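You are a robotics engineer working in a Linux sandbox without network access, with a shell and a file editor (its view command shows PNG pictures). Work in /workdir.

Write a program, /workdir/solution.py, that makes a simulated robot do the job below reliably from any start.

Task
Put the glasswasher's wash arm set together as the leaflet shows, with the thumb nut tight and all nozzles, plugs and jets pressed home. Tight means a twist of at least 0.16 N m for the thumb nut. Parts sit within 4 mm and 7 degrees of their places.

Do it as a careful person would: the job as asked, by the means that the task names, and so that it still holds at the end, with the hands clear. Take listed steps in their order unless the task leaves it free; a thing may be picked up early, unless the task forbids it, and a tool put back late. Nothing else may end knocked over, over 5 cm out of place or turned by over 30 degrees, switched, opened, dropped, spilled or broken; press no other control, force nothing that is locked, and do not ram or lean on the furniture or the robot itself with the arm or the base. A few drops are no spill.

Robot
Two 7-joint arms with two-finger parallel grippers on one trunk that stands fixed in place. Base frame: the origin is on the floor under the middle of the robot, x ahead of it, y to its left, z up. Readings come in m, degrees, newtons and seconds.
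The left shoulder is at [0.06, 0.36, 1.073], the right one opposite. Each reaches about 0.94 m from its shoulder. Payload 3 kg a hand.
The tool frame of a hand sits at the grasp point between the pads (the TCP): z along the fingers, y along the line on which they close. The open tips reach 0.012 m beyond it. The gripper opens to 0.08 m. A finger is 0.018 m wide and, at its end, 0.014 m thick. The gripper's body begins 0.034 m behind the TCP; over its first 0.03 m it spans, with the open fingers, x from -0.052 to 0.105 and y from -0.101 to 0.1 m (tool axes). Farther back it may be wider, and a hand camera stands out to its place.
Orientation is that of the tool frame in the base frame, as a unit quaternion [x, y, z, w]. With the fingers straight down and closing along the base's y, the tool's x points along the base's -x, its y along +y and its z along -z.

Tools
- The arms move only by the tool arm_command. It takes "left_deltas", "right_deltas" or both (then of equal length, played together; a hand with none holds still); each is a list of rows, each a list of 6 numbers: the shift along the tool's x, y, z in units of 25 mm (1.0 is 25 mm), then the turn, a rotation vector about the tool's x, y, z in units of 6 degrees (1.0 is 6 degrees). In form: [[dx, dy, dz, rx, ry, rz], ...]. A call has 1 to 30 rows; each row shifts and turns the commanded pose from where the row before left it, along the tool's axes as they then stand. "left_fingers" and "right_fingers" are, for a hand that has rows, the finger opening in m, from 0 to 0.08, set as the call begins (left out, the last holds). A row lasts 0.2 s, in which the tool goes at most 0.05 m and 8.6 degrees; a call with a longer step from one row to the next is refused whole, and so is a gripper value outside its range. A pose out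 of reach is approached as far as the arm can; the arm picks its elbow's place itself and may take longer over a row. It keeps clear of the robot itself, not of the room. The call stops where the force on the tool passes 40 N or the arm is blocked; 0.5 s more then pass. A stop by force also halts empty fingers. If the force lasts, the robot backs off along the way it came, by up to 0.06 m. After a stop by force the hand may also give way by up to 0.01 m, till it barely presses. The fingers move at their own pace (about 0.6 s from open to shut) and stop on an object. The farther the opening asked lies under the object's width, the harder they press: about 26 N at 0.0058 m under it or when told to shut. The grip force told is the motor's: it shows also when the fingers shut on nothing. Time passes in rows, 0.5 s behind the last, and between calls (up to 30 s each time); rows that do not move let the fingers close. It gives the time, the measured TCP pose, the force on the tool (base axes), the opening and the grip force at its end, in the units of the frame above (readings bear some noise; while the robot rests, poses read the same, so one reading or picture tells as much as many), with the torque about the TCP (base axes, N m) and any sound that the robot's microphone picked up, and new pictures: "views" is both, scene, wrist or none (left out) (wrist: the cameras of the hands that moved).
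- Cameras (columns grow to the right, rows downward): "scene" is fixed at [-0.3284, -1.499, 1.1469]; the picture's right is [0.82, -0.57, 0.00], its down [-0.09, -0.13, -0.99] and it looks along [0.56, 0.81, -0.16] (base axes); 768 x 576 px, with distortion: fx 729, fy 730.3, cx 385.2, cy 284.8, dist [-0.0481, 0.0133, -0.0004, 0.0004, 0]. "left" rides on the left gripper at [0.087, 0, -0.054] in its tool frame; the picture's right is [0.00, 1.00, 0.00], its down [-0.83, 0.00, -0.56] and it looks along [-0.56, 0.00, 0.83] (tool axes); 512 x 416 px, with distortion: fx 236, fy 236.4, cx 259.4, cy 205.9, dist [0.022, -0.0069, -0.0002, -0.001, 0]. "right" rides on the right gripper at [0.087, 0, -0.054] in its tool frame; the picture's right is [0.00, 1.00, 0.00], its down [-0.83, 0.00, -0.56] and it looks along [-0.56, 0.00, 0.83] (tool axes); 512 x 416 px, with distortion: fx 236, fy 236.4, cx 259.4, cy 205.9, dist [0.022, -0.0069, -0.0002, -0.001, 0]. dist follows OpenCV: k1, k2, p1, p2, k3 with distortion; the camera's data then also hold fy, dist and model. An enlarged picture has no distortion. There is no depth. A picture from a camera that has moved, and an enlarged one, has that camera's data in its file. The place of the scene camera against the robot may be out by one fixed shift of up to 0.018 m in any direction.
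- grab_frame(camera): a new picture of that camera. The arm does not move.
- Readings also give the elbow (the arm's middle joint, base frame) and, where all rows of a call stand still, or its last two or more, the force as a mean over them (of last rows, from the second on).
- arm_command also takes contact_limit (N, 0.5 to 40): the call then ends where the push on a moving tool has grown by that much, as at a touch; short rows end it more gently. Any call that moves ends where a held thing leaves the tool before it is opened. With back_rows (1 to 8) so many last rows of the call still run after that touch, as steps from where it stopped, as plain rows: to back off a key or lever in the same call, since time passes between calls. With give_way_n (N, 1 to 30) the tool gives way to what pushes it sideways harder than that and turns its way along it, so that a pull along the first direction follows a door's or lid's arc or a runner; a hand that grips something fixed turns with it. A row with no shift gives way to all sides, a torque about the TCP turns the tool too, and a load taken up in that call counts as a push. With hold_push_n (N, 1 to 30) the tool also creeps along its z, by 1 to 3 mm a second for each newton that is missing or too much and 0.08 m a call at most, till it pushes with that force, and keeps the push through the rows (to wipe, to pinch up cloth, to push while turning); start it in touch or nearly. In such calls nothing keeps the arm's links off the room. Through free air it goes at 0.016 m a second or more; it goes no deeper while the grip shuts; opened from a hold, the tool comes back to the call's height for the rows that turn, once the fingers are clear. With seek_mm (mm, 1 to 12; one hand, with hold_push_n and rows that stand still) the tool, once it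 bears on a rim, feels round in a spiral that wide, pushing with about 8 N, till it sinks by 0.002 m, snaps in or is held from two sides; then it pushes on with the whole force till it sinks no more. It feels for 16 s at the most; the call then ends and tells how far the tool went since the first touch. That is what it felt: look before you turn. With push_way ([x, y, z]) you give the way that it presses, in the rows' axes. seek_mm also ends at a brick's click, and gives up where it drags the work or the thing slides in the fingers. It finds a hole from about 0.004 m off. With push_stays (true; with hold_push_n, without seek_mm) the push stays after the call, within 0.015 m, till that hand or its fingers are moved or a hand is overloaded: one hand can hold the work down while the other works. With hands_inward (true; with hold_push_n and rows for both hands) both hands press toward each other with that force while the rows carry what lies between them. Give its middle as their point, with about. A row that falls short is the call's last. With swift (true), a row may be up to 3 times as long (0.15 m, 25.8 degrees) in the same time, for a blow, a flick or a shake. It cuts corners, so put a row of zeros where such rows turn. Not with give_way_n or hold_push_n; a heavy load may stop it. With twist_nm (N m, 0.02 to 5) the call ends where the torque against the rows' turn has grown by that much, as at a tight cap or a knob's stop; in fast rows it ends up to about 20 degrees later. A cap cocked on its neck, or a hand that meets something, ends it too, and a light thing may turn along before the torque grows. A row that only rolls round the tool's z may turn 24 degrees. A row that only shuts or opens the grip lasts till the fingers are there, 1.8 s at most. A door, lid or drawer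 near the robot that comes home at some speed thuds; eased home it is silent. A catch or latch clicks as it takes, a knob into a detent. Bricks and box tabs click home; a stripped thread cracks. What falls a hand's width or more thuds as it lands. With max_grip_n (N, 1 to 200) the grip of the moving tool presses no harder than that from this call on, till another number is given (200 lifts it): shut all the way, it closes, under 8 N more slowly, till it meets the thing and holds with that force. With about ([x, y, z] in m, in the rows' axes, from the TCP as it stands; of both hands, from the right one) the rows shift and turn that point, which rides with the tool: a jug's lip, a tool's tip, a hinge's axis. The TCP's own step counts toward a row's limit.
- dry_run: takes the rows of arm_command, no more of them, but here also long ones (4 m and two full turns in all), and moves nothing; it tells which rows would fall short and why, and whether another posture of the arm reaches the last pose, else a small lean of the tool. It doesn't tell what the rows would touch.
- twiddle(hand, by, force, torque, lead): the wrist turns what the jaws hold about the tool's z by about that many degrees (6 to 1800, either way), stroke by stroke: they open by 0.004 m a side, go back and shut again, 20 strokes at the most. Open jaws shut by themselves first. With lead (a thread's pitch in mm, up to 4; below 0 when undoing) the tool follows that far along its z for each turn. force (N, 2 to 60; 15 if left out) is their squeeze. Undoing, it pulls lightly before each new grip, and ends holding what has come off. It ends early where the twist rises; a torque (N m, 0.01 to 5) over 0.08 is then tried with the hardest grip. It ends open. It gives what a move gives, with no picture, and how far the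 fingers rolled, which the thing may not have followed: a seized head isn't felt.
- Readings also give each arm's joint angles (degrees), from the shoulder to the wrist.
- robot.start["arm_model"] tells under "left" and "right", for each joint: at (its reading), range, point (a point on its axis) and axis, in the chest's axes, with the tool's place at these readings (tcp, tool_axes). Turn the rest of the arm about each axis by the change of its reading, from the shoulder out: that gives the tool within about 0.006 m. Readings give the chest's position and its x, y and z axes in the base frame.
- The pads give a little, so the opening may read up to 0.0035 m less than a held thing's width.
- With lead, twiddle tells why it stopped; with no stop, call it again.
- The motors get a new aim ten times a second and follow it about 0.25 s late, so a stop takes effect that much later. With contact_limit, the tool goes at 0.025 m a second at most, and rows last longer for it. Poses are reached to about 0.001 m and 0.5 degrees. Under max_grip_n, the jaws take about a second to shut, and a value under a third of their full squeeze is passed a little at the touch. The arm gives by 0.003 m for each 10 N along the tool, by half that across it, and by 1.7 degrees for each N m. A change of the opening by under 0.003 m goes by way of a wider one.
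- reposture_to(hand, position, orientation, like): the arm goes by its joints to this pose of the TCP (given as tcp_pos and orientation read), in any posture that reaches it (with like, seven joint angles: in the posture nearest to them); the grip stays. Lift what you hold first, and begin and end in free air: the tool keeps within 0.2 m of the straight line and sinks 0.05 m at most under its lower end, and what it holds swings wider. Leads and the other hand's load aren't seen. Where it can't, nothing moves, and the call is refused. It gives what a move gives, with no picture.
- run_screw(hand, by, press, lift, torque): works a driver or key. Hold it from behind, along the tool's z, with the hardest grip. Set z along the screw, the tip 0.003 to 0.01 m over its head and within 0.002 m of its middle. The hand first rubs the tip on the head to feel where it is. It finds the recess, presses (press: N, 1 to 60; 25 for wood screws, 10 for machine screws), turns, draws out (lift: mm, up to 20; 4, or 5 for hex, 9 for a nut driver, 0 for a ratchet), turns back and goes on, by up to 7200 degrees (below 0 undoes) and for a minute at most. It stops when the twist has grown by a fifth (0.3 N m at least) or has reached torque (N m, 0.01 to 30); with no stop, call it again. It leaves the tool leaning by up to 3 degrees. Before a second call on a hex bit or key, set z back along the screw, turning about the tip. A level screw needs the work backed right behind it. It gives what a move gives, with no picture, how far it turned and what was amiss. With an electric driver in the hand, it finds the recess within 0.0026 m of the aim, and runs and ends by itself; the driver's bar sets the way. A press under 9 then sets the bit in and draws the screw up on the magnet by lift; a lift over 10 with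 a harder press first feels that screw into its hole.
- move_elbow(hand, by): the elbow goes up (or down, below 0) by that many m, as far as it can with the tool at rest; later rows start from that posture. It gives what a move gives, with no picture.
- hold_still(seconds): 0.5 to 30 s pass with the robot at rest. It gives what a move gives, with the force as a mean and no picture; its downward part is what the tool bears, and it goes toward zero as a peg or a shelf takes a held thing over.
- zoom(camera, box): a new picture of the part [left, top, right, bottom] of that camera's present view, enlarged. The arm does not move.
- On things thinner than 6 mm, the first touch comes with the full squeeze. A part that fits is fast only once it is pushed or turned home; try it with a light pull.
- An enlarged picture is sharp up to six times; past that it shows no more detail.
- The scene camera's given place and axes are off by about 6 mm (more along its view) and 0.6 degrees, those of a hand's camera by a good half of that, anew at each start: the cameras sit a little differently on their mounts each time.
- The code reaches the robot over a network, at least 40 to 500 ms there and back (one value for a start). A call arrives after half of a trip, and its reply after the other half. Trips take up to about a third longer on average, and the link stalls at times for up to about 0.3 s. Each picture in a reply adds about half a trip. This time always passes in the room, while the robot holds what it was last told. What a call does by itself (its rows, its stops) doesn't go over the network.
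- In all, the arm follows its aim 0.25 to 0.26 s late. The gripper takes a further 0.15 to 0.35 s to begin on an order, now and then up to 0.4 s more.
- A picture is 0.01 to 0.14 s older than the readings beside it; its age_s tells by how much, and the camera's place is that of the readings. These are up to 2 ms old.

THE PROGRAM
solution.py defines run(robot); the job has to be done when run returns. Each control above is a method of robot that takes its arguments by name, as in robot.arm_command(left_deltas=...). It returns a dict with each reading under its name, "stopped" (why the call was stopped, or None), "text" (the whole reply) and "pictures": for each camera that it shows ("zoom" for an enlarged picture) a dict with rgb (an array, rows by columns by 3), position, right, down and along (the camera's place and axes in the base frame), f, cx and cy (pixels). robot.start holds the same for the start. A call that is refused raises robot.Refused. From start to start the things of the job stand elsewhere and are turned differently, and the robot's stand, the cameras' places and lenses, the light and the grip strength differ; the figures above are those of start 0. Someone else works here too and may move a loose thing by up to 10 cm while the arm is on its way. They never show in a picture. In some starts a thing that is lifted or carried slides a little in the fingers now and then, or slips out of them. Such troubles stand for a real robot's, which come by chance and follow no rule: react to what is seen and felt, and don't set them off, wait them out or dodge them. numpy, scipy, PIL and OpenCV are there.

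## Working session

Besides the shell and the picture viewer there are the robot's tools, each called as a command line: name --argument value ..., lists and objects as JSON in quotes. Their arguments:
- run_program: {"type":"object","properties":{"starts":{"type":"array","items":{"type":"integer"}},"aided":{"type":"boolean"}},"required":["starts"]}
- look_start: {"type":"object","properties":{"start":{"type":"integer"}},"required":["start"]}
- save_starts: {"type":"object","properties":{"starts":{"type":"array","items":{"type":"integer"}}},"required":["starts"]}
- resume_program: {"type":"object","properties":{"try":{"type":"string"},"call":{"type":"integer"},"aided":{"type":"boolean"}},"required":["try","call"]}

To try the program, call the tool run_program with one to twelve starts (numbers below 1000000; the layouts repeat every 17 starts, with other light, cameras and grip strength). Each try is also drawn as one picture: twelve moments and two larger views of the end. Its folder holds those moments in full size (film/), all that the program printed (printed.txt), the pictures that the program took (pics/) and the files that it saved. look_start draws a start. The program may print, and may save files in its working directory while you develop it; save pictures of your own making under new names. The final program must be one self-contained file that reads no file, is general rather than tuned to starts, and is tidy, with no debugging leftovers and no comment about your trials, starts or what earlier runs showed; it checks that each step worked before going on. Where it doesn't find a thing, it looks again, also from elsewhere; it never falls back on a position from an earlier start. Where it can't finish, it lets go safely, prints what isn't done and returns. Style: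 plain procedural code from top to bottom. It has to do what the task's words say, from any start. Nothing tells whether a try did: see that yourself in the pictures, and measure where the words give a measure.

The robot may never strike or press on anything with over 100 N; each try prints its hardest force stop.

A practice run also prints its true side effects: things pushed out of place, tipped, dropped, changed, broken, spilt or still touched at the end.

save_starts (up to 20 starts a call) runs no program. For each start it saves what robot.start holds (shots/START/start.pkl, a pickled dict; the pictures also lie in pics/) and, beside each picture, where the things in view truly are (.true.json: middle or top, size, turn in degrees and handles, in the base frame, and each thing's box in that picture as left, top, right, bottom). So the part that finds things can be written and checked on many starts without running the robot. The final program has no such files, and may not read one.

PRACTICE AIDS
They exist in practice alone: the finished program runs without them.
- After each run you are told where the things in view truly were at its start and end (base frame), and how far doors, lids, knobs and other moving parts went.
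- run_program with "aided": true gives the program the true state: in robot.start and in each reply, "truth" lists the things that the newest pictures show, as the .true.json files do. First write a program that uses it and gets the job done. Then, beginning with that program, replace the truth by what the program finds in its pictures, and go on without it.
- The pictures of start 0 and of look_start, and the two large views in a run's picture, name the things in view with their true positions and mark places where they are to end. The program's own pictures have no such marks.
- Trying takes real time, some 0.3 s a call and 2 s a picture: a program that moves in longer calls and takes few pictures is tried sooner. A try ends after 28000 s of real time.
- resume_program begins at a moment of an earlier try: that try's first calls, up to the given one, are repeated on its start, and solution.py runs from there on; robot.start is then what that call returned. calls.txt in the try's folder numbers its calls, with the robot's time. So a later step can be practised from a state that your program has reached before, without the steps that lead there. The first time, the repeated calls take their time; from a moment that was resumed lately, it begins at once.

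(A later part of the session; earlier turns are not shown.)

```bash
cd /workdir; cat src/60_find.py src/65_survey.py
```

```text
# ---------------------------------------------------------------- telling things by their colour and outline

HUES = {"nozzle": (195, 250), "plug": (-20, 18), "jet": (26, 116), "tray": (116, 170)}
GRID = 2 * MM


def hsv(view):
    if "hsv" not in view:
        view["hsv"] = cv2.cvtColor(smooth(view) * rig["white"][view["hand"]] / 255, cv2.COLOR_RGB2HSV)
    return np.moveaxis(view["hsv"], -1, 0)


def coloured(view, kind):
    """Which pixels have the colour of this kind of thing."""
    hue, saturation, value = hsv(view)
    if kind in HUES:
        low, high = HUES[kind]
        return (np.abs(wrap(hue - (low + high) / 2)) < (high - low) / 2) & (saturation > 0.28) & (value > 0.06)
    if kind in ("nut", "strainer"):
        span = int(0.09 * view["f"] / (view["camera"][2, 3] - bench["table"]))
        return (saturation < 0.25) & (value < 0.75 * cv2.blur(value, (span, span)))
    return saturation < 0.2


def cover(view, bodies):
    """The pixels that these convex bodies, each given by its points, cover in a view."""
    mask = np.zeros(view["rgb"].shape[:2], np.uint8)
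    for body in bodies:
        corners = cv2.convexHull(np.round(project(view, body) * 16).astype(np.int32))
        cv2.fillConvexPoly(mask, corners, 1, shift=4)
    return mask > 0


def bodies_of(shape, place):
    rings = [circle(*ring, 2 * MM) for ring in shape["profile"]]
    bodies = [corners_of(box[None]) for box in shape["boxes"]] + [np.vstack(pair) for pair in zip(rings, rings[1:])]
    return [apply(place, body) for body in bodies]


def grown(mask, pixels):
    return cv2.dilate(mask.astype(np.uint8), np.ones((2 * pixels + 1, 2 * pixels + 1))) > 0


def middle_pixel(mask):
    return np.argwhere(mask).mean(axis=0)[::-1]


def place_in(view, thing):
    """Where a thing was when the view was taken. One in the other hand counts as out of sight."""
    if thing.get("held") == view["hand"]:
        return view["tool"] @ thing["in hand"]
    return pose([0, 0, -1]) if thing.get("held") else thing["place"]


def hidden(view, things):
    """The pixels that show the fingers, the leaflet or one of these things, but for the hub's foot."""
    bodies = [bench["leaflet"], *bodies_of(fingers_shape(view["opening"]), view["tool"])]
    for thing in things:
        bodies += bodies_of(SHAPES[thing["kind"]], place_in(view, thing))[3 * (thing["kind"] == "hub"):]
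    return grown(cover(view, bodies), 4) | (view["rgb"].max(axis=-1) == 0)


def rested(kind, middle, rotation):
    """The pose of a thing, turned like this, that rests on the floor under this middle."""
    position = middle - rotation @ bounds(kind).mean(axis=0)
    position[2] = floor_at(middle) - (skin(kind) @ rotation[2]).min()
    return pose(position, rotation)


def attitude(place):
    return "upright" if place[2, 2] > 0.75 else "upside down" if place[2, 2] < -0.75 else "lying"


def on_table(points, margin=0.0):
    local = apply(inverse(bench["station"]), points)
    return (local[..., 0] > margin - 0.22) & (local[..., 0] < 0.42 - margin) & (np.abs(local[..., 1]) < 0.62 - margin)


def patches(view, kind, known):
    """The patches of a view that have the colour and about the size of this kind of small part."""
    mask = cv2.medianBlur(np.uint8(coloured(view, kind) & ~hidden(view, known)), 3)
    count, labels, stats, middles = cv2.connectedComponentsWithStats(cv2.morphologyEx(mask, cv2.MORPH_CLOSE, np.ones((3, 3))))
    low, high = bounds(kind)
    found = []
    for label in range(1, count):
        point = at_height(view, middles[label], bench["table"] + 0.014)
        scale = view["f"] / apply(inverse(view["camera"]), point)[2]
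        if on_table(point) and 0.3 < stats[label, 4] / ((high - low)[0] * scale) ** 2 < 5:
            corner = np.maximum(middles[label] - 0.03 * scale, 0).astype(int)
            window = tuple(slice(start, start + int(0.06 * scale)) for start in corner[::-1])
            own = binary_fill_holes(labels[window] == label)
            found.append({"point": point, "mask": own, "rgb": own, "f": view["f"], "camera": view["camera"],
                          "middle": view["middle"] - corner})
    return found


def lay_onto(kind, rotation, patch):
    """Where a part that rests turned like this must be to make the patch, and how well the outlines then agree."""
    place = rested(kind, patch["point"], rotation)
    for _ in range(2):
        drawn = cover(patch, bodies_of(SHAPES[kind], place))
        if not drawn.any():
            return place, 0.0
        here, there = at_height(patch, [middle_pixel(drawn), middle_pixel(patch["mask"])], patch["point"][2])
        place = rested(kind, apply(place, bounds(kind).mean(axis=0)) + there - here, rotation)
    drawn = cover(patch, bodies_of(SHAPES[kind], place))
    return place, (drawn & patch["mask"]).sum() / (drawn | patch["mask"]).sum()


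def resting_poses(kind, seen):
    """The ways a small part may rest, with how well each explains these patches of it. The best comes first."""
    rotations = [np.eye(3), turn([1, 0, 0], 180)] + [turn(UP, yaw) @ turn([0, 1, 0], 90) for yaw in range(0, 360, 12)]
    poses = []
    for rotation in rotations:
        places, agreements = zip(*[lay_onto(kind, rotation, patch) for patch in seen])
        poses.append((np.mean(agreements) + 0.04 * rotation[2, 2].clip(0), places[0]))
    return sorted(poses, key=first, reverse=True)


def find_small(kind, views, known):
    """Nozzles, plugs, jets or the nut, as a list of (how sure, pose)."""
    found = [patch for view in views for patch in patches(view, kind, known)]
    found.sort(key=lambda patch: np.linalg.norm(patch["point"] - patch["camera"][:3, 3]))
    results = []
    while found:
        same = [np.linalg.norm(patch["point"] - found[0]["point"]) < 0.015 for patch in found]
        results.append(resting_poses(kind, list(itertools.compress(found, same))[:3])[0])
        found = list(itertools.compress(found, np.logical_not(same)))
    return results


def edges_from_above(views, height, known):
    """A grid over the bench at this height, with the views' edges on it and the share of green."""
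    xs, ys = np.meshgrid(np.arange(-0.24, 0.44, GRID), np.arange(-0.7, 0.7, GRID))
    grid = np.dstack([xs, ys, np.full(xs.shape, height)]) + bench["station"][:3, 3]
    total, weights = 0, 1e-4
    for view in views:
        pixels = project(view, grid)
        free = sample(np.float32(~hidden(view, known)), pixels) > 0.99
        weight = free * np.exp(-((grid - view["camera"][:3, 3])[..., :2] ** 2).sum(axis=-1, keepdims=True) / 0.22 ** 2)
        layers = [edge_field(sample(smooth(view), pixels)), sample(np.float32(coloured(view, "tray")), pixels)]
        total, weights = total + weight * np.dstack(layers), weights + weight
    return grid, cv2.GaussianBlur(np.float32(total / weights), (0, 0), 1.2)


def likely_spots(kind, roll, views, known, count):
    """Where the edges of a part's upper face best match the edges seen from above, as a list of poses."""
    points, ways = (vectors @ turn([1, 0, 0], roll).T for vectors in outline(SHAPES[kind], 5 * UP, 1 * MM))
    points -= [0, points[:, 1].mean(), min(points[:, 2].min(), 0)]
    top = {"hub": 12 * MM, "wash arm": 16 * MM, "nut": 25.8 * MM}.get(kind, points[:, 2].max())
    grid, layers = edges_from_above(views, top + (6 if kind in ARMS else 2) * MM, known)
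    on_top = (np.abs(points[:, 2] - top) < 1.5 * MM) & (np.abs(ways[:, 2]) < 0.1)
    points, ways = points[on_top], ways[on_top]
    reach = int(np.linalg.norm(points[:, :2], axis=1).max() / GRID) + 2
    layers = cv2.copyMakeBorder(layers, reach, reach, reach, reach, cv2.BORDER_CONSTANT)
    best, yaws = np.full(grid.shape[:2], -1.0), np.zeros(grid.shape[:2])
    for yaw in range(0, 180, 2) if kind in ARMS else [0]:
        kernel = np.zeros((2 * reach + 1, 2 * reach + 1, 3), np.float32)
        wx, wy, _ = (ways @ turn(UP, yaw).T).T
        for share, values in ((1, [wy * wy - wx * wx, -2 * wx * wy, 0 * wx]), (0.75, [0 * wx, 0 * wx, 0 * wx - 0.15])):
            columns, rows, _ = np.round(points * share @ turn(UP, yaw).T / GRID).astype(int).T + reach
            np.add.at(kernel, (rows, columns), np.transpose(values) / len(points))
        score = cv2.matchTemplate(layers, kernel, cv2.TM_CCORR)
        yaws[score > best] = yaw
        best = np.maximum(best, score)
    best[~on_table(grid)] = -1
    spots = []
    for _ in range(count):
        at = np.unravel_index(best.argmax(), best.shape)
        spots.append(rested(kind, grid[at], turn(UP, yaws[at]) @ turn([1, 0, 0], roll)))
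        best[np.linalg.norm(grid - grid[at], axis=-1) < 0.02 + reach * GRID / 3] = -1
    return spots


def nearest(views, point, count=2):
    return sorted(views, key=lambda view: np.linalg.norm(view["camera"][:3, 3] - point))[:count]


def colour_share(kind, place, view):
    """How much of a part's outline, put at this place, is filled with its colour."""
    drawn = cover(view, bodies_of(SHAPES[kind], place))
    return coloured(view, kind)[drawn].mean() if drawn.any() else 0.0


def rolled(kind, place, degrees):
    middle = pose([0, 0, SHAPES[kind]["boxes"][0, 1, 2] / 2])
    return place @ middle @ pose(rotation=turn([1, 0, 0], degrees)) @ inverse(middle)


def edge_support(shape, place, views):
    """The share of a shape's edges, put at this place, that the views show."""
    return refine(shape, place, views, np.full(6, 1e-6), np.eye(3), (), place)[1]


def fit_arm(kind, spot, rolls, views):
    """How sure it is that an arm lies near this spot, rolled by about one of these angles, and its pose."""
    axes = turn(UP, bearing(spot[:3, 0]))
    best = (None, -1)
    for roll in rolls:
        start = rolled(kind, shifted(spot, 4 * MM * UP), roll)
        best = max(best, fit(SHAPES[kind], start, views, (8, 6, 8), (18, 3, 2), axes), key=lambda entry: entry[1])
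        if best[1] > 0.87:
            break
    lines = SHAPES[kind]["lines"]
    ends = dict(SHAPES[kind], rims=[], lines=lines[np.abs(lines[:, :, 0].mean(axis=1)) > 0.1])
    return best[1] * min(edge_support(ends, best[0], views) / 0.5, 1), best[0]


def find_large(kind, views, known):
    """The hub, the arms, the strainer, the rings or the nut, as a list of (how sure, pose)."""
    results = []
    for roll in (0, 90) if kind == "rinse arm" else (0,):
        for spot in likely_spots(kind, roll, views, known, 2 * COUNTS[kind] + 1):
            near = nearest(views, spot[:3, 3])
            if kind in ARMS:
                sure, place = fit_arm(kind, spot, (0,) if roll else (0, 35, -35), near)
            else:
                spot[2, 3] = bench["table"] if kind == "hub" else spot[2, 3]
                sure, place = max((fit(SHAPES[kind], spot, [view], (5, 5, 0), 0)[::-1] for view in near), key=first)
            results.append((sure * min(colour_share(kind, place, near[0]) / 0.45, 1), place))
            if sum(sure > 0.78 for sure, _ in results) == COUNTS[kind]:
                return results
    return results


# ---------------------------------------------------------------- looking round the bench

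def tray_in(view):
    """The pose of the green tray on this hand's side, going by its outline and its known size."""
    green = cv2.morphologyEx(np.uint8(coloured(view, "tray")), cv2.MORPH_OPEN, np.ones((3, 3)))
    span = int(view["f"] / 22)
    count, labels, stats, middles = cv2.connectedComponentsWithStats(
        cv2.morphologyEx(green, cv2.MORPH_CLOSE, np.ones((span, span))))
    eye, guess = view["camera"][:3, 3], shoulder(view["hand"])[2] - 0.32
    ours = [label for label in range(1, count) if stats[label, 4] > (0.2 * view["f"]) ** 2
            and at_height(view, middles[label], guess)[1] * SIDE[view["hand"]] > 0.05]
    if not ours:
        raise Trouble(f"the {view['hand']} tray is not in sight")
    points = at_height(view, np.argwhere(labels == max(ours, key=lambda label: stats[label, 4]))[:, ::-1], guess)
    middle, size, angle = cv2.minAreaRect(np.float32(points[:, :2] / MM))
    scale = 2 * TRAY_HALF.sum() / (sum(size) * MM)
    return pose(eye + (np.array([*middle, guess / MM]) * MM - eye) * scale - TRAY_RIM * UP, turn(UP, wrap(angle, 90)))


def look_down_on(hand, point):
    """Takes the hand's camera high above this point of the table."""
    rotation = hand_rotation(0, -10)
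    eye = point + [-0.09, 0, 0.48]
    go(hand, pose(eye - rotation @ rig["mount"][hand][:3, 3], rotation))


def views_from_above(shift):
    """Each hand looks down on its tray, and then on the middle of the bench."""
    views = []
    for hand in HANDS:
        look_down_on(hand, bench["trays"][hand][:3, 3] + shift)
    for hand in HANDS:
        views.append(look_over(hand))
        look_down_on(hand, bench["station"][:3, 3] + shift + [-0.02, 0.05 * SIDE[hand], 0])
        views.append(look_over(hand))
        look_down_on(hand, bench["trays"][hand][:3, 3] + shift)
    return views


def others_near(thing, view):
    """The shapes and places of the things that may hide part of this one."""
    places = [(other, place_in(view, other)) for other in bench["things"] if other is not thing]
    return [(SHAPES[other["kind"]], place) for other, place in places if distance(place, thing["place"]) < 0.16]


def follow_arm(arm, views, spin, tilt=0.0):
    """Finds how far a mounted arm has turned on the spindle, and how it leans. Returns its pose and the support."""
    return fit(SHAPES[arm["kind"]], arm["place"], views, (0.4, 0.4, 0.5), (tilt / 2, tilt, spin),
               arm["place"][:3, :3], others_near(arm, views[-1]))


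def note_spin(arm, place):
    """Notes the turn of the two arms, which the saddle keeps together."""
    wash = mounted("wash arm")[0]
    put_at(wash, wash["place"] @ pose(rotation=turn(UP, wrap(bearing(place[:3, 0]) - bearing(arm["place"][:3, 0])))))


def recognise(views):
    """Notes where the hub, what is on it and all loose parts are now."""
    bench["things"] = [thing for thing in bench["things"] if thing.get("held") or thing.get("on") or thing["kind"] == "hub"]
    for hub in things_of("hub"):
        sure, place = max(find_large("hub", views, [thing for thing in bench["things"] if thing.get("held")]), key=first)
        if sure > 0.4 and distance(place, hub["place"]) > 5 * MM:
            put_at(hub, place)
            hub["measured"] = False
    for wash in mounted("wash arm"):
        starts = [wash["place"] @ pose(rotation=turn(UP, spin)) for spin in (0, 45, -45, 90)]
        fits = [fit(SHAPES["wash arm"], start, nearest(views, start[:3, 3]), (2, 2, 1), (0, 0, 24)) for start in starts]
        note_spin(wash, max(fits, key=lambda entry: entry[1])[0])
    for kind, count in COUNTS.items():
        for find in (find_small,) if kind in PEGS else (find_large, find_small) if kind == "nut" else (find_large,):
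            missing = count - len(things_of(kind))
            found = sorted(find(kind, views, bench["things"]), key=first, reverse=True) if missing else []
            bench["things"] += [{"kind": kind, "place": place} for sure, place in found[:missing] if sure > 0.5]


def missing_parts():
    return [kind for kind, count in COUNTS.items() if len(things_of(kind)) < count]


def survey():
    """Looks the bench over, from up to three sets of places until every part is accounted for."""
    for hand in HANDS:
        check_hold(hand, strict=False)
    for _ in range(3):
        bench["surveys"] += 1
        views = views_from_above(0.05 * level(137 * bench["surveys"]) * (bench["surveys"] > 1))
        if bench["surveys"] == 1:
            furnish({view["hand"]: fit(TRAY, tray_in(view), [view], (6, 6, 8), (0, 0, 1))[0] for view in views[::2]})
        recognise(views)
        if not missing_parts():
            return


def free_spots(near):
    """Spots on the table and the trays, as (cost, point). The roomiest ones near this point come first."""
    xs, ys = np.meshgrid(np.arange(-0.15, 0.3, 0.025), np.arange(-0.55, 0.56, 0.025))
    spots = apply(bench["station"], np.column_stack([xs.ravel(), ys.ravel(), np.zeros(xs.size)]))
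    spots[:, 2] = floor_at(spots)
    rooms = KDTree(obstacles()[:, :2]).query(spots[:, :2])[0]
    costs = 4 * np.clip(1 - rooms / 0.07, 0, 1) ** 2 + 2 * np.linalg.norm(spots - near, axis=1)
    for hub in things_of("hub"):
        costs += 30 * np.clip(0.21 - np.linalg.norm(spots - hub["place"][:3, 3], axis=1), 0, 1)
    return sorted(zip(costs[rooms > 0.03], spots[rooms > 0.03]), key=first)


def feel_table():
    """Takes the table's height from a light touch of the fingertips."""
    hand, points = "left", obstacles()
    spots = free_spots(bench["trays"][hand][:3, 3] * [0.8, 1, 1])[:12]
    tools = [pose(spot + 12 * MM * UP, hand_rotation(yaw)) for _, spot in spots for yaw in (0, -45)]
    tool = min(tools, key=lambda tool: effort(hand, tool, 0.01, points))
    set_fingers(hand, 0.01)
    travel(hand, shifted(tool, 10 * MM * UP))
    if not move(hand, shifted(tool, -10 * MM * UP), pace=1 * MM, contact_limit=3):
        raise Trouble("the fingers did not feel the table")
    error = (tcp(hand) - tool)[2, 3] * UP
    move(hand, shifted(tool, 0.05 * UP))
    furnish({side: shifted(tray, error) for side, tray in bench["trays"].items()})
    for thing in bench["things"]:
        thing["place"] = shifted(thing["place"], error)


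def measure_hub():
    """Finds the hub's axis closely, from two opposite sides, so that the camera's errors cancel."""
    if not things_of("hub"):
        raise Trouble("the hub is not to be seen")
    hub = things_of("hub")[0]
    middle = hub["place"][:3, 3]
    hand = min(HANDS, key=lambda hand: np.linalg.norm(shoulder(hand) - middle) + bool(load_of(hand)))
    views = []
    for side in (-1, 1):
        yaw = bearing(middle - shoulder(hand)) - 20 * SIDE[hand] + 85 * side
        travel(hand, pose(middle + 0.17 * UP, hand_rotation(yaw)))
        views.append(look(hand, apply(hub["place"], [*circle(0.075, 0.012), SPINDLE_TOP * UP]), 6 * MM))
    start = pose([*middle[:2], bench["table"]])
    place, support = fit(SHAPES["hub"], start, views, (6, 6, 0), 0, blockers=others_near(hub, views[0]))
    if support < 0.45:
        raise Trouble("the hub is not where it was")
    put_at(hub, place)
    hub["measured"] = True


def get_ready():
    """Calibrates the cameras, and finds the trays, the parts and the height of the table."""
    bench.update(things=[], surveys=0)
    trays = {}
    for hand in HANDS:
        for ahead, across in ((0.36, 0.27), (0.42, 0.36), (0.3, 0.2)):
            outlook = pose([ahead, across * SIDE[hand], shoulder(hand)[2] + 0.09], hand_rotation())
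            move(hand, shifted(tcp(hand), max(outlook[2, 3] - tcp(hand)[2, 3], 0) * UP), outlook, rest=2, fingers=0.08)
            if calibrate(hand):
                trays[hand] = tray_in(look_wide(hand))
                break
        else:
            raise Trouble(f"the {hand} camera does not see its fingers")
    furnish(trays)
    survey()
    feel_table()
```

```bash
cd /workdir; cat src/70_plan.py src/80_handle.py
```

```text
# ---------------------------------------------------------------- choosing how to take and to fit a part

# How high (mm) the fingertips stay above the underside of a part that stands upright.
TIPS = {"strainer": 12, "ring": 1.8, "wash arm": 4, "rinse arm": 3, "nut": 15, "nozzle": 13, "plug": 13, "jet": 12}
YAWS = range(0, 360, 15)
FLIP = pose(rotation=turn([1, 0, 0], 180))
NUT_START_TURN = 225


def width_of(kind):
    return 2 * bounds(kind)[1, 1]


def stem_of(kind):
    return SHAPES[kind]["profile"][2, 1]


def roll_of(place):
    """How far an arm is rolled about its length."""
    return np.degrees(np.arctan2(place[2, 1], place[2, 2]))


def pinch(over, rotation, tips):
    """The tool pose with the middle of the pads over this point and the lowest corner of the fingertips at this height."""
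    middle = tips + 9 * MM * (abs(rotation[2, 0]) + abs(rotation[2, 2]))
    return pose(np.array([over[0], over[1], middle]) - 3 * MM * rotation[:, 2], rotation)


def grasps(thing):
    """Ways to grip a thing as it rests, as (cost, whether it can be fitted so, tool poses that hold it alike)."""
    kind, place = thing["kind"], thing["place"]
    tips, height = TIPS[kind] * MM, bounds(kind)[1, 2]
    if kind in ARMS and abs(roll_of(place)) < 20:
        return [(abs(pitch) / 15 + 30 * (aside - 0.03) + 100 * rise, True,
                 [place @ pinch(aside * level(yaw), hand_rotation(yaw, pitch), tips + rise)])
                for yaw in (0, 180) for pitch in (0, -12, 10) for aside in (0.03, 0.042) for rise in (0, 3 * MM)]
    if kind in ARMS:
        middle, along = middle_of(thing), bearing(place[:3, 0])
        rise = 2 * MM if abs(roll_of(place)) > 60 else -5 * MM
        return [(10 * abs(aside), False, [pinch(middle + aside * place[:3, 0], hand_rotation(along + yaw), middle[2] + rise)])
                for yaw in (0, 180) for aside in (0, -0.03, 0.03)]
    if attitude(place) == "lying":
        ways = []
        for yaw, pitch, direct in ((0, -45, True), (180, 27, True), (0, 0, False), (180, 0, False), (0, -20, False),
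                                   (180, -20, False)):
            rotation = hand_rotation(bearing(place[:3, 2]) + yaw, pitch)
            over = apply(place, UP * (stem_of(kind) + (11 if direct else 7) * MM))
            ways.append((0.5 * (pitch > 0), direct and kind in PEGS, [pinch(over, rotation, floor_at(over) + 1.2 * MM)]))
        return ways
    if attitude(place) == "upside down" and kind not in ("ring", "strainer"):
        crown = place @ pose(height * UP) @ FLIP
        return [(100 * rise, False, [crown @ pinch(0 * UP, hand_rotation(yaw, pitch), rise) for yaw in YAWS])
                for pitch in (-45, 28) for rise in (2 * MM, 5 * MM)]
    return [((pitch / 22) ** 2 + 0.1 * (pitch < 0), kind != "nut" or pitch == 0,
             [place @ pinch(0 * UP, hand_rotation(yaw, pitch), tips) for yaw in YAWS])
            for pitch in (0, 12, -12, 24, -24, -36)]


def open_seats(kind, any_hole):
    """Where the next part of this kind may go, as (cost, what it goes on, pose). Inner holes are filled first."""
    if kind in PEGS:
        arm = mounted(HOLES[kind][0])[0]
        top = SHAPES[arm["kind"]]["boxes"][0, 1, 2]
        seats = [arm["place"] @ pose([side * x * MM, 0, top - stem_of(kind)]) for x in HOLES[kind][1] for side in (-1, 1)]
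        seats = [seat for seat in seats if all(distance(seat, peg["place"]) > 0.01 for peg in mounted(kind))]
        inmost = distance(seats[0], arm["place"]) + 0.01
        return [(0, arm, seat) for seat in seats if any_hole or distance(seat, arm["place"]) < inmost]
    hub = things_of("hub")[0]
    height = [z for name, z in STACK if name == kind][len(mounted(kind))]
    seat = shifted(hub["place"], height * MM * UP)
    if kind == "wash arm":
        return [(spread_cost(seat, yaw), hub, pose(seat[:3, 3], turn(UP, yaw))) for yaw in range(0, 180, 15)]
    if kind == "rinse arm":
        wash = mounted("wash arm")[0]
        return [(0, wash, pose(seat[:3, 3], wash["place"][:3, :3] @ turn(UP, 90)))]
    return [(0, hub, seat)]


def spread_cost(seat, yaw):
    """A cost for having the wash arm at this bearing: its ends should be alike in reach and not hang over loose parts."""
    place = pose(seat[:3, 3], turn(UP, yaw))
    reach = abs(level(yaw) @ unit((seat[:3, 3] - shoulder("right")) * [1, 1, 0]))
    covered = 0
    for thing in bench["things"]:
        if thing["kind"] in (*PEGS, "ring", "nut") and not thing.get("on"):
            x, y = np.abs(apply(inverse(place), thing["place"][:3, 3])[:2])
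            covered += min(np.hypot(max(x - 0.146, 0), y), np.hypot(x, max(y - 0.122, 0))) < 0.055
    return 4 * reach ** 2 + 0.4 * covered + crowding(gap(bounds("wash arm")[None], place, bench["leaflet"]), 0.02)


def release_lift(thing, seat):
    """How far above its seat a part must be let go, lest the spindle meet the palm."""
    if thing["kind"] not in ("strainer", "ring"):
        return 0.0
    tool = seat @ inverse(thing["in hand"])
    return max(bench["table"] + SPINDLE_TOP - 0.030 - tool[2, 3], 0)


def view_cost(hand, tool, seat, arm, points):
    """A cost for the view of a hole: it is best along the arm, and nothing should stand in the way."""
    hole, eye = seat[:3, 3] + 0.011 * UP, camera_at(hand, shifted(tool, 0.012 * UP))[:3, 3]
    sight = np.array([[(-1 * MM, -1 * MM, 0.012), (1 * MM, 1 * MM, np.linalg.norm(eye - hole))]])
    above = points[points[:, 2] > hole[2]]
    blocked = gap(sight, pose(hole, turn_between(UP, eye - hole)), above) < 1 * MM
    return 1.5 * (tool[:3, 1] @ arm["place"][:3, 0]) ** 2 + 3 * blocked


def best_seat(hand, thing, points, bound=np.inf):
    """The easiest seat for a part held like this, as (cost, what it goes on, the part's pose there)."""
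    kind, grip = thing["kind"], inverse(thing["in hand"])
    lean = angle_between(thing["in hand"][:3, 2], -UP)
    options = []
    for cost, base, seat in open_seats(kind, lean > 40) if lean < (4 if kind == "nut" else 68 if kind in PEGS else 40) else ():
        for spin in (0, 180) if kind in ARMS else YAWS:
            place = seat @ pose(rotation=turn(UP, spin))
            lift = 0.013 if kind == "nut" else 3.5 * MM if lean > 40 else release_lift(thing, seat)
            tool = shifted(place @ grip, lift * UP)
            turned = strain(hand, tool @ pose(rotation=turn(UP, NUT_START_TURN))) / 4 if kind == "nut" else 0
            if kind == "nut" and not 85 < twist(hand, tool) < 135:
                continue
            options.append((cost + turned + strain(hand, tool), cost + turned, base, place, tool))
    best = (np.inf, None, None)
    for least, cost, base, place, tool in sorted(options, key=first):
        if least >= min(best[0], bound):
            break
        cost += effort(hand, tool, width_of(kind) + 6 * MM, points, min(best[0], bound) - cost)
        if kind in PEGS and cost < best[0]:
            cost += view_cost(hand, tool, place, base, points)
        best = min(best, (cost, base, place), key=first)
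    return best


def best_grasp(thing, direct):
    """The easiest grip of a loose thing, as (cost, hand, tool pose). A direct one also reckons with fitting it."""
    points = obstacles(but=thing)
    best = (np.inf, None, None)
    for (cost, fits, tools), hand in itertools.product(grasps(thing), HANDS):
        if cost < best[0] and (fits or not direct):
            more, tool = easiest(hand, tools, width_of(thing["kind"]) + 0.01, points, best[0] - cost)
            cost += more
            if direct and cost < best[0]:
                cost += best_seat(hand, dict(thing, **{"in hand": inverse(tool) @ thing["place"]}), points, best[0] - cost)[0]
            best = min(best, (cost, hand, tool), key=first)
    return best


def best_spin(planner):
    """The planner's best result, and by how many degrees the mounted arms should be turned first to get it."""
    best, best_cost, chosen = planner(), np.inf, 0
    best_cost = best[0]
    for wash in mounted("wash arm"):
        home = wash["place"]
        for spin in (25, -25, 50, -50, 80, -80):
            bother = 3 + abs(spin) / 80
            put_at(wash, home @ pose(rotation=turn(UP, spin)))
            if best_cost > bother + 2 and gap(bounds("wash arm")[None], wash["place"], bench["leaflet"]) > 8 * MM:
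                plan = planner()
                if plan[0] + bother < best_cost:
                    best, best_cost, chosen = plan, plan[0] + bother, spin
        put_at(wash, home)
    return best, chosen


def laying_lean(thing):
    """The hand's pitch and roll for putting its load down, and the way that the load will then rest (tool frame)."""
    axes = thing["in hand"][:3, :3]
    if thing["kind"] in ARMS:
        roll = np.degrees(np.arctan2(-axes[1, 2], -axes[2, 2]))
        pitch = np.degrees(np.arctan2(axes[2, 0], axes[0, 0]))
        return -wrap(pitch, 180), np.clip(roll, *((-42, 42) if abs(roll) > 60 else (-14, 14))), axes[:, 2]
    upright = np.degrees(np.arctan2(-axes[0, 2], -axes[2, 2]))
    pitch = upright if abs(upright) < 40 else upright - 90 * np.sign(upright)
    return np.clip(pitch, -47, 30), 0, hand_rotation(0, pitch)[2]


def best_resting_place(hand, thing):
    """Where to put a part down so that it can be taken up again to be fitted, as (tool pose, the part's pose)."""
    kind, points = thing["kind"], obstacles()
    width = opening(hand) + 0.012
    pitch, roll, upward = laying_lean(thing)
    best = (np.inf, None, None)
    for spot_cost, spot in free_spots(tcp(hand)[:3, 3])[:150]:
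        if spot_cost + 1.5 > best[0]:
            break
        for yaw in range(0, 360, 30):
            rotation = hand_rotation(yaw, pitch, roll)
            held = rotation @ thing["in hand"][:3, :3]
            tool = rested(kind, spot, held) @ inverse(thing["in hand"])
            lowest = min(floor_gap(tool, HAND_BODY) - 2 * MM, floor_gap(tool, finger_blocks(width)[[0, 3]] * MM) - 0.5 * MM)
            tool = shifted(tool, max(-lowest, 0) * UP)
            cost = spot_cost + effort(hand, tool, width, points, best[0] - spot_cost, thing)
            place = rested(kind, spot, turn_between(rotation @ upward, UP) @ held)
            if cost < best[0] and on_table(apply(place, corners_of(bounds(kind)[None])), 0.03).all():
                cost += min((more + easiest(other, tools, width, points, best[0] - cost)[0] for other in HANDS
                             for more, fits, tools in grasps({"kind": kind, "place": place}) if fits), default=0)
                best = min(best, (cost, tool, place), key=first)
    if best[1] is None:
        raise Trouble(f"there is no room to put the {kind} down")
    return best[1:]


# ---------------------------------------------------------------- taking parts up and putting them down

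def outline_points(kind, place):
    """The points of a part that a picture of it should take in. Of an arm, that is its middle."""
    return apply(place, corners_of(np.clip(bounds(kind), -0.055, 0.055)[None]))


def check_hold(hand, strict=True):
    """Forgets a load that is no longer between the fingers."""
    thing = load_of(hand)
    if thing and opening(hand) < 0.45 * min(width_of(thing["kind"]), 0.02):
        bench["things"] = [other for other in bench["things"] if other is not thing]
        if strict:
            raise Trouble(f"the {thing['kind']} has slipped out of the fingers")


def examine(thing, views):
    """Finds how a loose thing really rests, from close views. Tells whether that is much as expected."""
    kind, expected = thing["kind"], thing["place"]
    shape, view, blockers = SHAPES[kind], views[-1], others_near(thing, views[-1])
    if kind in ARMS:
        place, support = fit(shape, expected, views, (5, 5, 5), (8, 2.5, 2.5), expected[:3, :3], blockers)
    else:
        starts = [(0.0, rested(kind, middle_of(thing), expected[:3, :3]))]
        if kind in PEGS or attitude(expected) != "upright":
            seen = patches(view, kind, [other for other in bench["things"] if other.get("on")])
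            seen = [patch for patch in seen if np.linalg.norm(patch["point"] - middle_of(thing)) < 0.03]
            if not seen:
                raise Trouble(f"the {kind} is not where it was")
            poses = resting_poses(kind, [min(seen, key=lambda patch: np.linalg.norm(patch["point"] - middle_of(thing)))])
            starts = [entry for entry in poses if attitude(entry[1]) != "lying"]
            starts += [entry for entry in poses if attitude(entry[1]) == "lying"][:3]
        fits = []
        for agreement, start in starts:
            spread = (2, 2, 0) if len(starts) > 1 else (6, 6, 0)
            place, support = fit(shape, start, views, spread, (0, 0, 8 * (attitude(start) == "lying")), blockers=blockers)
            fits.append((support + agreement + 0.08 * (start[:3, 2] @ expected[:3, 2]), place, support))
        _, place, support = max(fits, key=first)
        leaning, better = fit(shape, place, views, (2, 2, 2), (11, 11, 0), blockers=blockers)
        if better > support + 0.12:
            place, support = leaning, better
    if support < 0.4 or colour_share(kind, place, view) < 0.4:
        raise Trouble(f"the {kind} is not where it was")
    thing["place"] = place
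    return distance(place, expected) < 8 * MM and angle_between(place[:3, 2], expected[:3, 2]) < 15


def inspect_side(thing):
    """Looks across an arm that lies on its side, to see which way its holes face."""
    kind, middle, points = thing["kind"], middle_of(thing), obstacles()
    views = []
    for side in (-90, 90):
        tools = [pose(middle + 0.09 * UP, hand_rotation(bearing(thing["place"][:3, 0]) + side + skew, pitch))
                 for pitch in (0, 15, -15) for skew in (0, -20, 20)]
        (cost, tool), hand = min(((easiest(hand, tools, 0.08, points), hand) for hand in HANDS), key=lambda entry: entry[0][0])
        if np.isfinite(cost):
            travel(hand, tool)
            views.append(look(hand, apply(thing["place"], [[-0.11, 0, 0], [0.11, 0, 0]])))
    if not views:
        raise Trouble(f"the {kind} is out of reach")
    flat = rolled(kind, thing["place"], -roll_of(thing["place"]))
    fits = []
    for roll in (90, -90, 35, -35):
        start = rested(kind, middle, rolled(kind, flat, roll)[:3, :3])
        place, support = fit(SHAPES[kind], start, views, (7, 7, 3), (8, 2, 2), flat[:3, :3])
        holes = edge_support(dict(SHAPES[kind], lines=[]), place, views)
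        fits.append((support + 0.5 * (holes - 0.4) * (holes > 0), place))
    thing["place"] = max(fits, key=first)[1]
    thing["inspected"] = True


def see_in_hand(hand, view, shift, tilt):
    """Fits the hand's load in a view (spreads along the tool's axes). Returns its pose in the hand and the support."""
    thing = load_of(hand)
    place, support = fit(SHAPES[thing["kind"]], view["tool"] @ thing["in hand"], [view], shift, tilt, view["tool"][:3, :3])
    return inverse(view["tool"]) @ place, support


def look_with_load(hand, points, margin=8 * MM):
    """A view of the hand's load and these points. Notes it if the load has slid in the fingers."""
    check_hold(hand)
    thing = load_of(hand)
    view = look(hand, np.vstack([outline_points(thing["kind"], tcp(hand) @ thing["in hand"]), points]), margin)
    in_hand, support = see_in_hand(hand, view, (0.4, 0.4, 0.4), (0.3, 0.7, 0.3))
    if support < thing["support"] - 0.1:
        slid, better = see_in_hand(hand, view, (6, 0.5, 8), (1, 20, 0.5))
        if better > support + 0.1:
            in_hand, thing["support"] = slid, better
    thing["in hand"] = in_hand
    return view


def take(hand, thing, tool):
    """Looks at a thing from above the planned grip, and takes it up if it rests as expected."""
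    kind = thing["kind"]
    grip, was = inverse(thing["place"]) @ tool, thing["place"]
    set_fingers(hand, min(max(width_of(kind), 0.026 * (kind in ARMS)) + 0.012, 0.08))
    travel(hand, shifted(tool, 0.055 * UP))
    views = [look(hand, outline_points(kind, thing["place"]), 0.018)]
    if not examine(thing, views):
        return
    options = [option for _, _, tools in grasps(thing) for option in tools]
    tool = min(options, key=lambda option: np.linalg.norm((option - shifted(tool, (thing["place"] - was)[:3, 3]))[:3] * [1, 1, 1, 20]))
    ease_down(hand, tool, (30, 24))
    move(hand, tool, pace=6 * MM, rest=1, contact_limit=5)
    if tcp(hand)[2, 3] > tool[2, 3] + 3.5 * MM:
        move(hand, tool, pace=2 * MM, rest=1, contact_limit=4)
    if tcp(hand)[2, 3] > tool[2, 3] + 3.5 * MM:
        move(hand, shifted(tool, 0.05 * UP))
        raise Trouble(f"the fingers met something on their way to the {kind}")
    if kind in ARMS:
        examine(thing, views + [look(hand, outline_points(kind, thing["place"]))])
    set_fingers(hand, 0)
    move(hand, rig["aim"][hand], rest=1)
    thing.update({"held": hand, "in hand": inverse(tcp(hand)) @ thing["place"]})
    check_hold(hand)
    view = look(hand, outline_points(kind, thing["place"]), 6 * MM)
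    thing["in hand"] = inverse(view["tool"]) @ thing["place"]
    thing["in hand"][1, 3] -= apply(thing["in hand"], bounds(kind).mean(axis=0))[1]
    spreads = ((0.7, 1, 0.7), (10, 0.7, 2.5)) if kind in ARMS else ((1.5, 0.8, 0.4), (3, 2, 3))
    thing["in hand"], thing["support"] = see_in_hand(hand, view, *spreads)
    move(hand, shifted(rig["aim"][hand], 0.035 * UP), pace=0.012)
    check_hold(hand)


def let_go(hand, lift=0.06):
    """Opens the fingers a little and lifts the hand."""
    thing = load_of(hand)
    move(hand, rig["aim"][hand], rest=1, fingers=opening(hand) + 0.011)
    if thing:
        thing["held"] = None
    move(hand, shifted(rig["aim"][hand], 0.012 * UP), shifted(rig["aim"][hand], lift * UP), pace=0.012, rest=1)


def put_down(hand):
    """Puts the hand's load on a free spot, turned as near as may be to the way it is wanted."""
    thing = load_of(hand)
    tool, place = best_resting_place(hand, thing)
    travel(hand, shifted(tool, 0.04 * UP))
    check_hold(hand)
    move(hand, shifted(tool, 8 * MM * UP), pace=8 * MM, contact_limit=6)
    move(hand, shifted(tool, -1 * MM * UP), pace=1 * MM, rest=1, contact_limit=2.5)
    thing["place"] = place
    if thing["kind"] in ARMS:
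        move(hand, rig["aim"][hand], rest=2, fingers=0.05)
    let_go(hand)


def spin_arms(degrees):
    """Turns the mounted arms on the spindle, with one of them loose between the open fingers."""
    wash = mounted("wash arm")[0]
    home = wash["place"]
    shares = np.linspace(0, 1, int(abs(degrees) / 5) + 2)
    best = (np.inf, None, None, None)
    for arm, hand, end, facing, pitch in itertools.product([wash, *mounted("rinse arm")], HANDS, (0, 180), (0, 180), (0, 15, -15)):
        radius, tips = (0.113, 0.005) if arm is wash else (0.083, 0.004)
        tool = arm["place"] @ pinch(radius * level(end), hand_rotation(facing, pitch), tips)
        tools = [home @ pose(rotation=turn(UP, share * degrees)) @ inverse(home) @ tool for share in shares]
        width = width_of(arm["kind"]) + 0.008
        cost = abs(pitch) / 15 + 100 * bool(load_of(hand)) + max(strain(hand, step) for step in tools)
        cost += 100 * (abs(twist(hand, tools[0]) - twist(hand, tools[-1])) > 150)
        best = min(best, (cost + effort(hand, tool, width, obstacles(), best[0] - cost), hand, arm, tools), key=first)
    cost, hand, arm, tools = best
    if cost > 100:
        raise Trouble("the arms cannot be turned")
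    set_fingers(hand, width_of(arm["kind"]) + 0.012)
    travel(hand, shifted(tools[0], 0.05 * UP))
    before = wash["place"]
    track_arm(hand, arm, tools[0][:3, 3])
    tools = [wash["place"] @ inverse(before) @ tool for tool in tools]
    stopped = move(hand, shifted(tools[0], 0.02 * UP), tools[0], pace=0.01, contact_limit=6)
    if not stopped:
        set_fingers(hand, width_of(arm["kind"]) + 0.003)
        stopped = move(hand, *tools[1:], rest=2)
        put_at(wash, wash["place"] @ pose(rotation=turn(UP, degrees)))
    let_go(hand)
    if stopped:
        raise Trouble("the fingers met something while turning the arms")
    track_arm(hand, arm, tools[-1][:3, 3])


def track_arm(hand, arm, point):
    """Looks at a mounted arm round this point, and notes how far it has turned."""
    view = look_with_load(hand, [point], 0.04) if load_of(hand) else look(hand, [point], 0.045)
    place, support = follow_arm(arm, [view], 12, 2)
    if support < 0.45:
        raise Trouble(f"the {arm['kind']} is not where it was")
    note_spin(arm, place)
    return place
```

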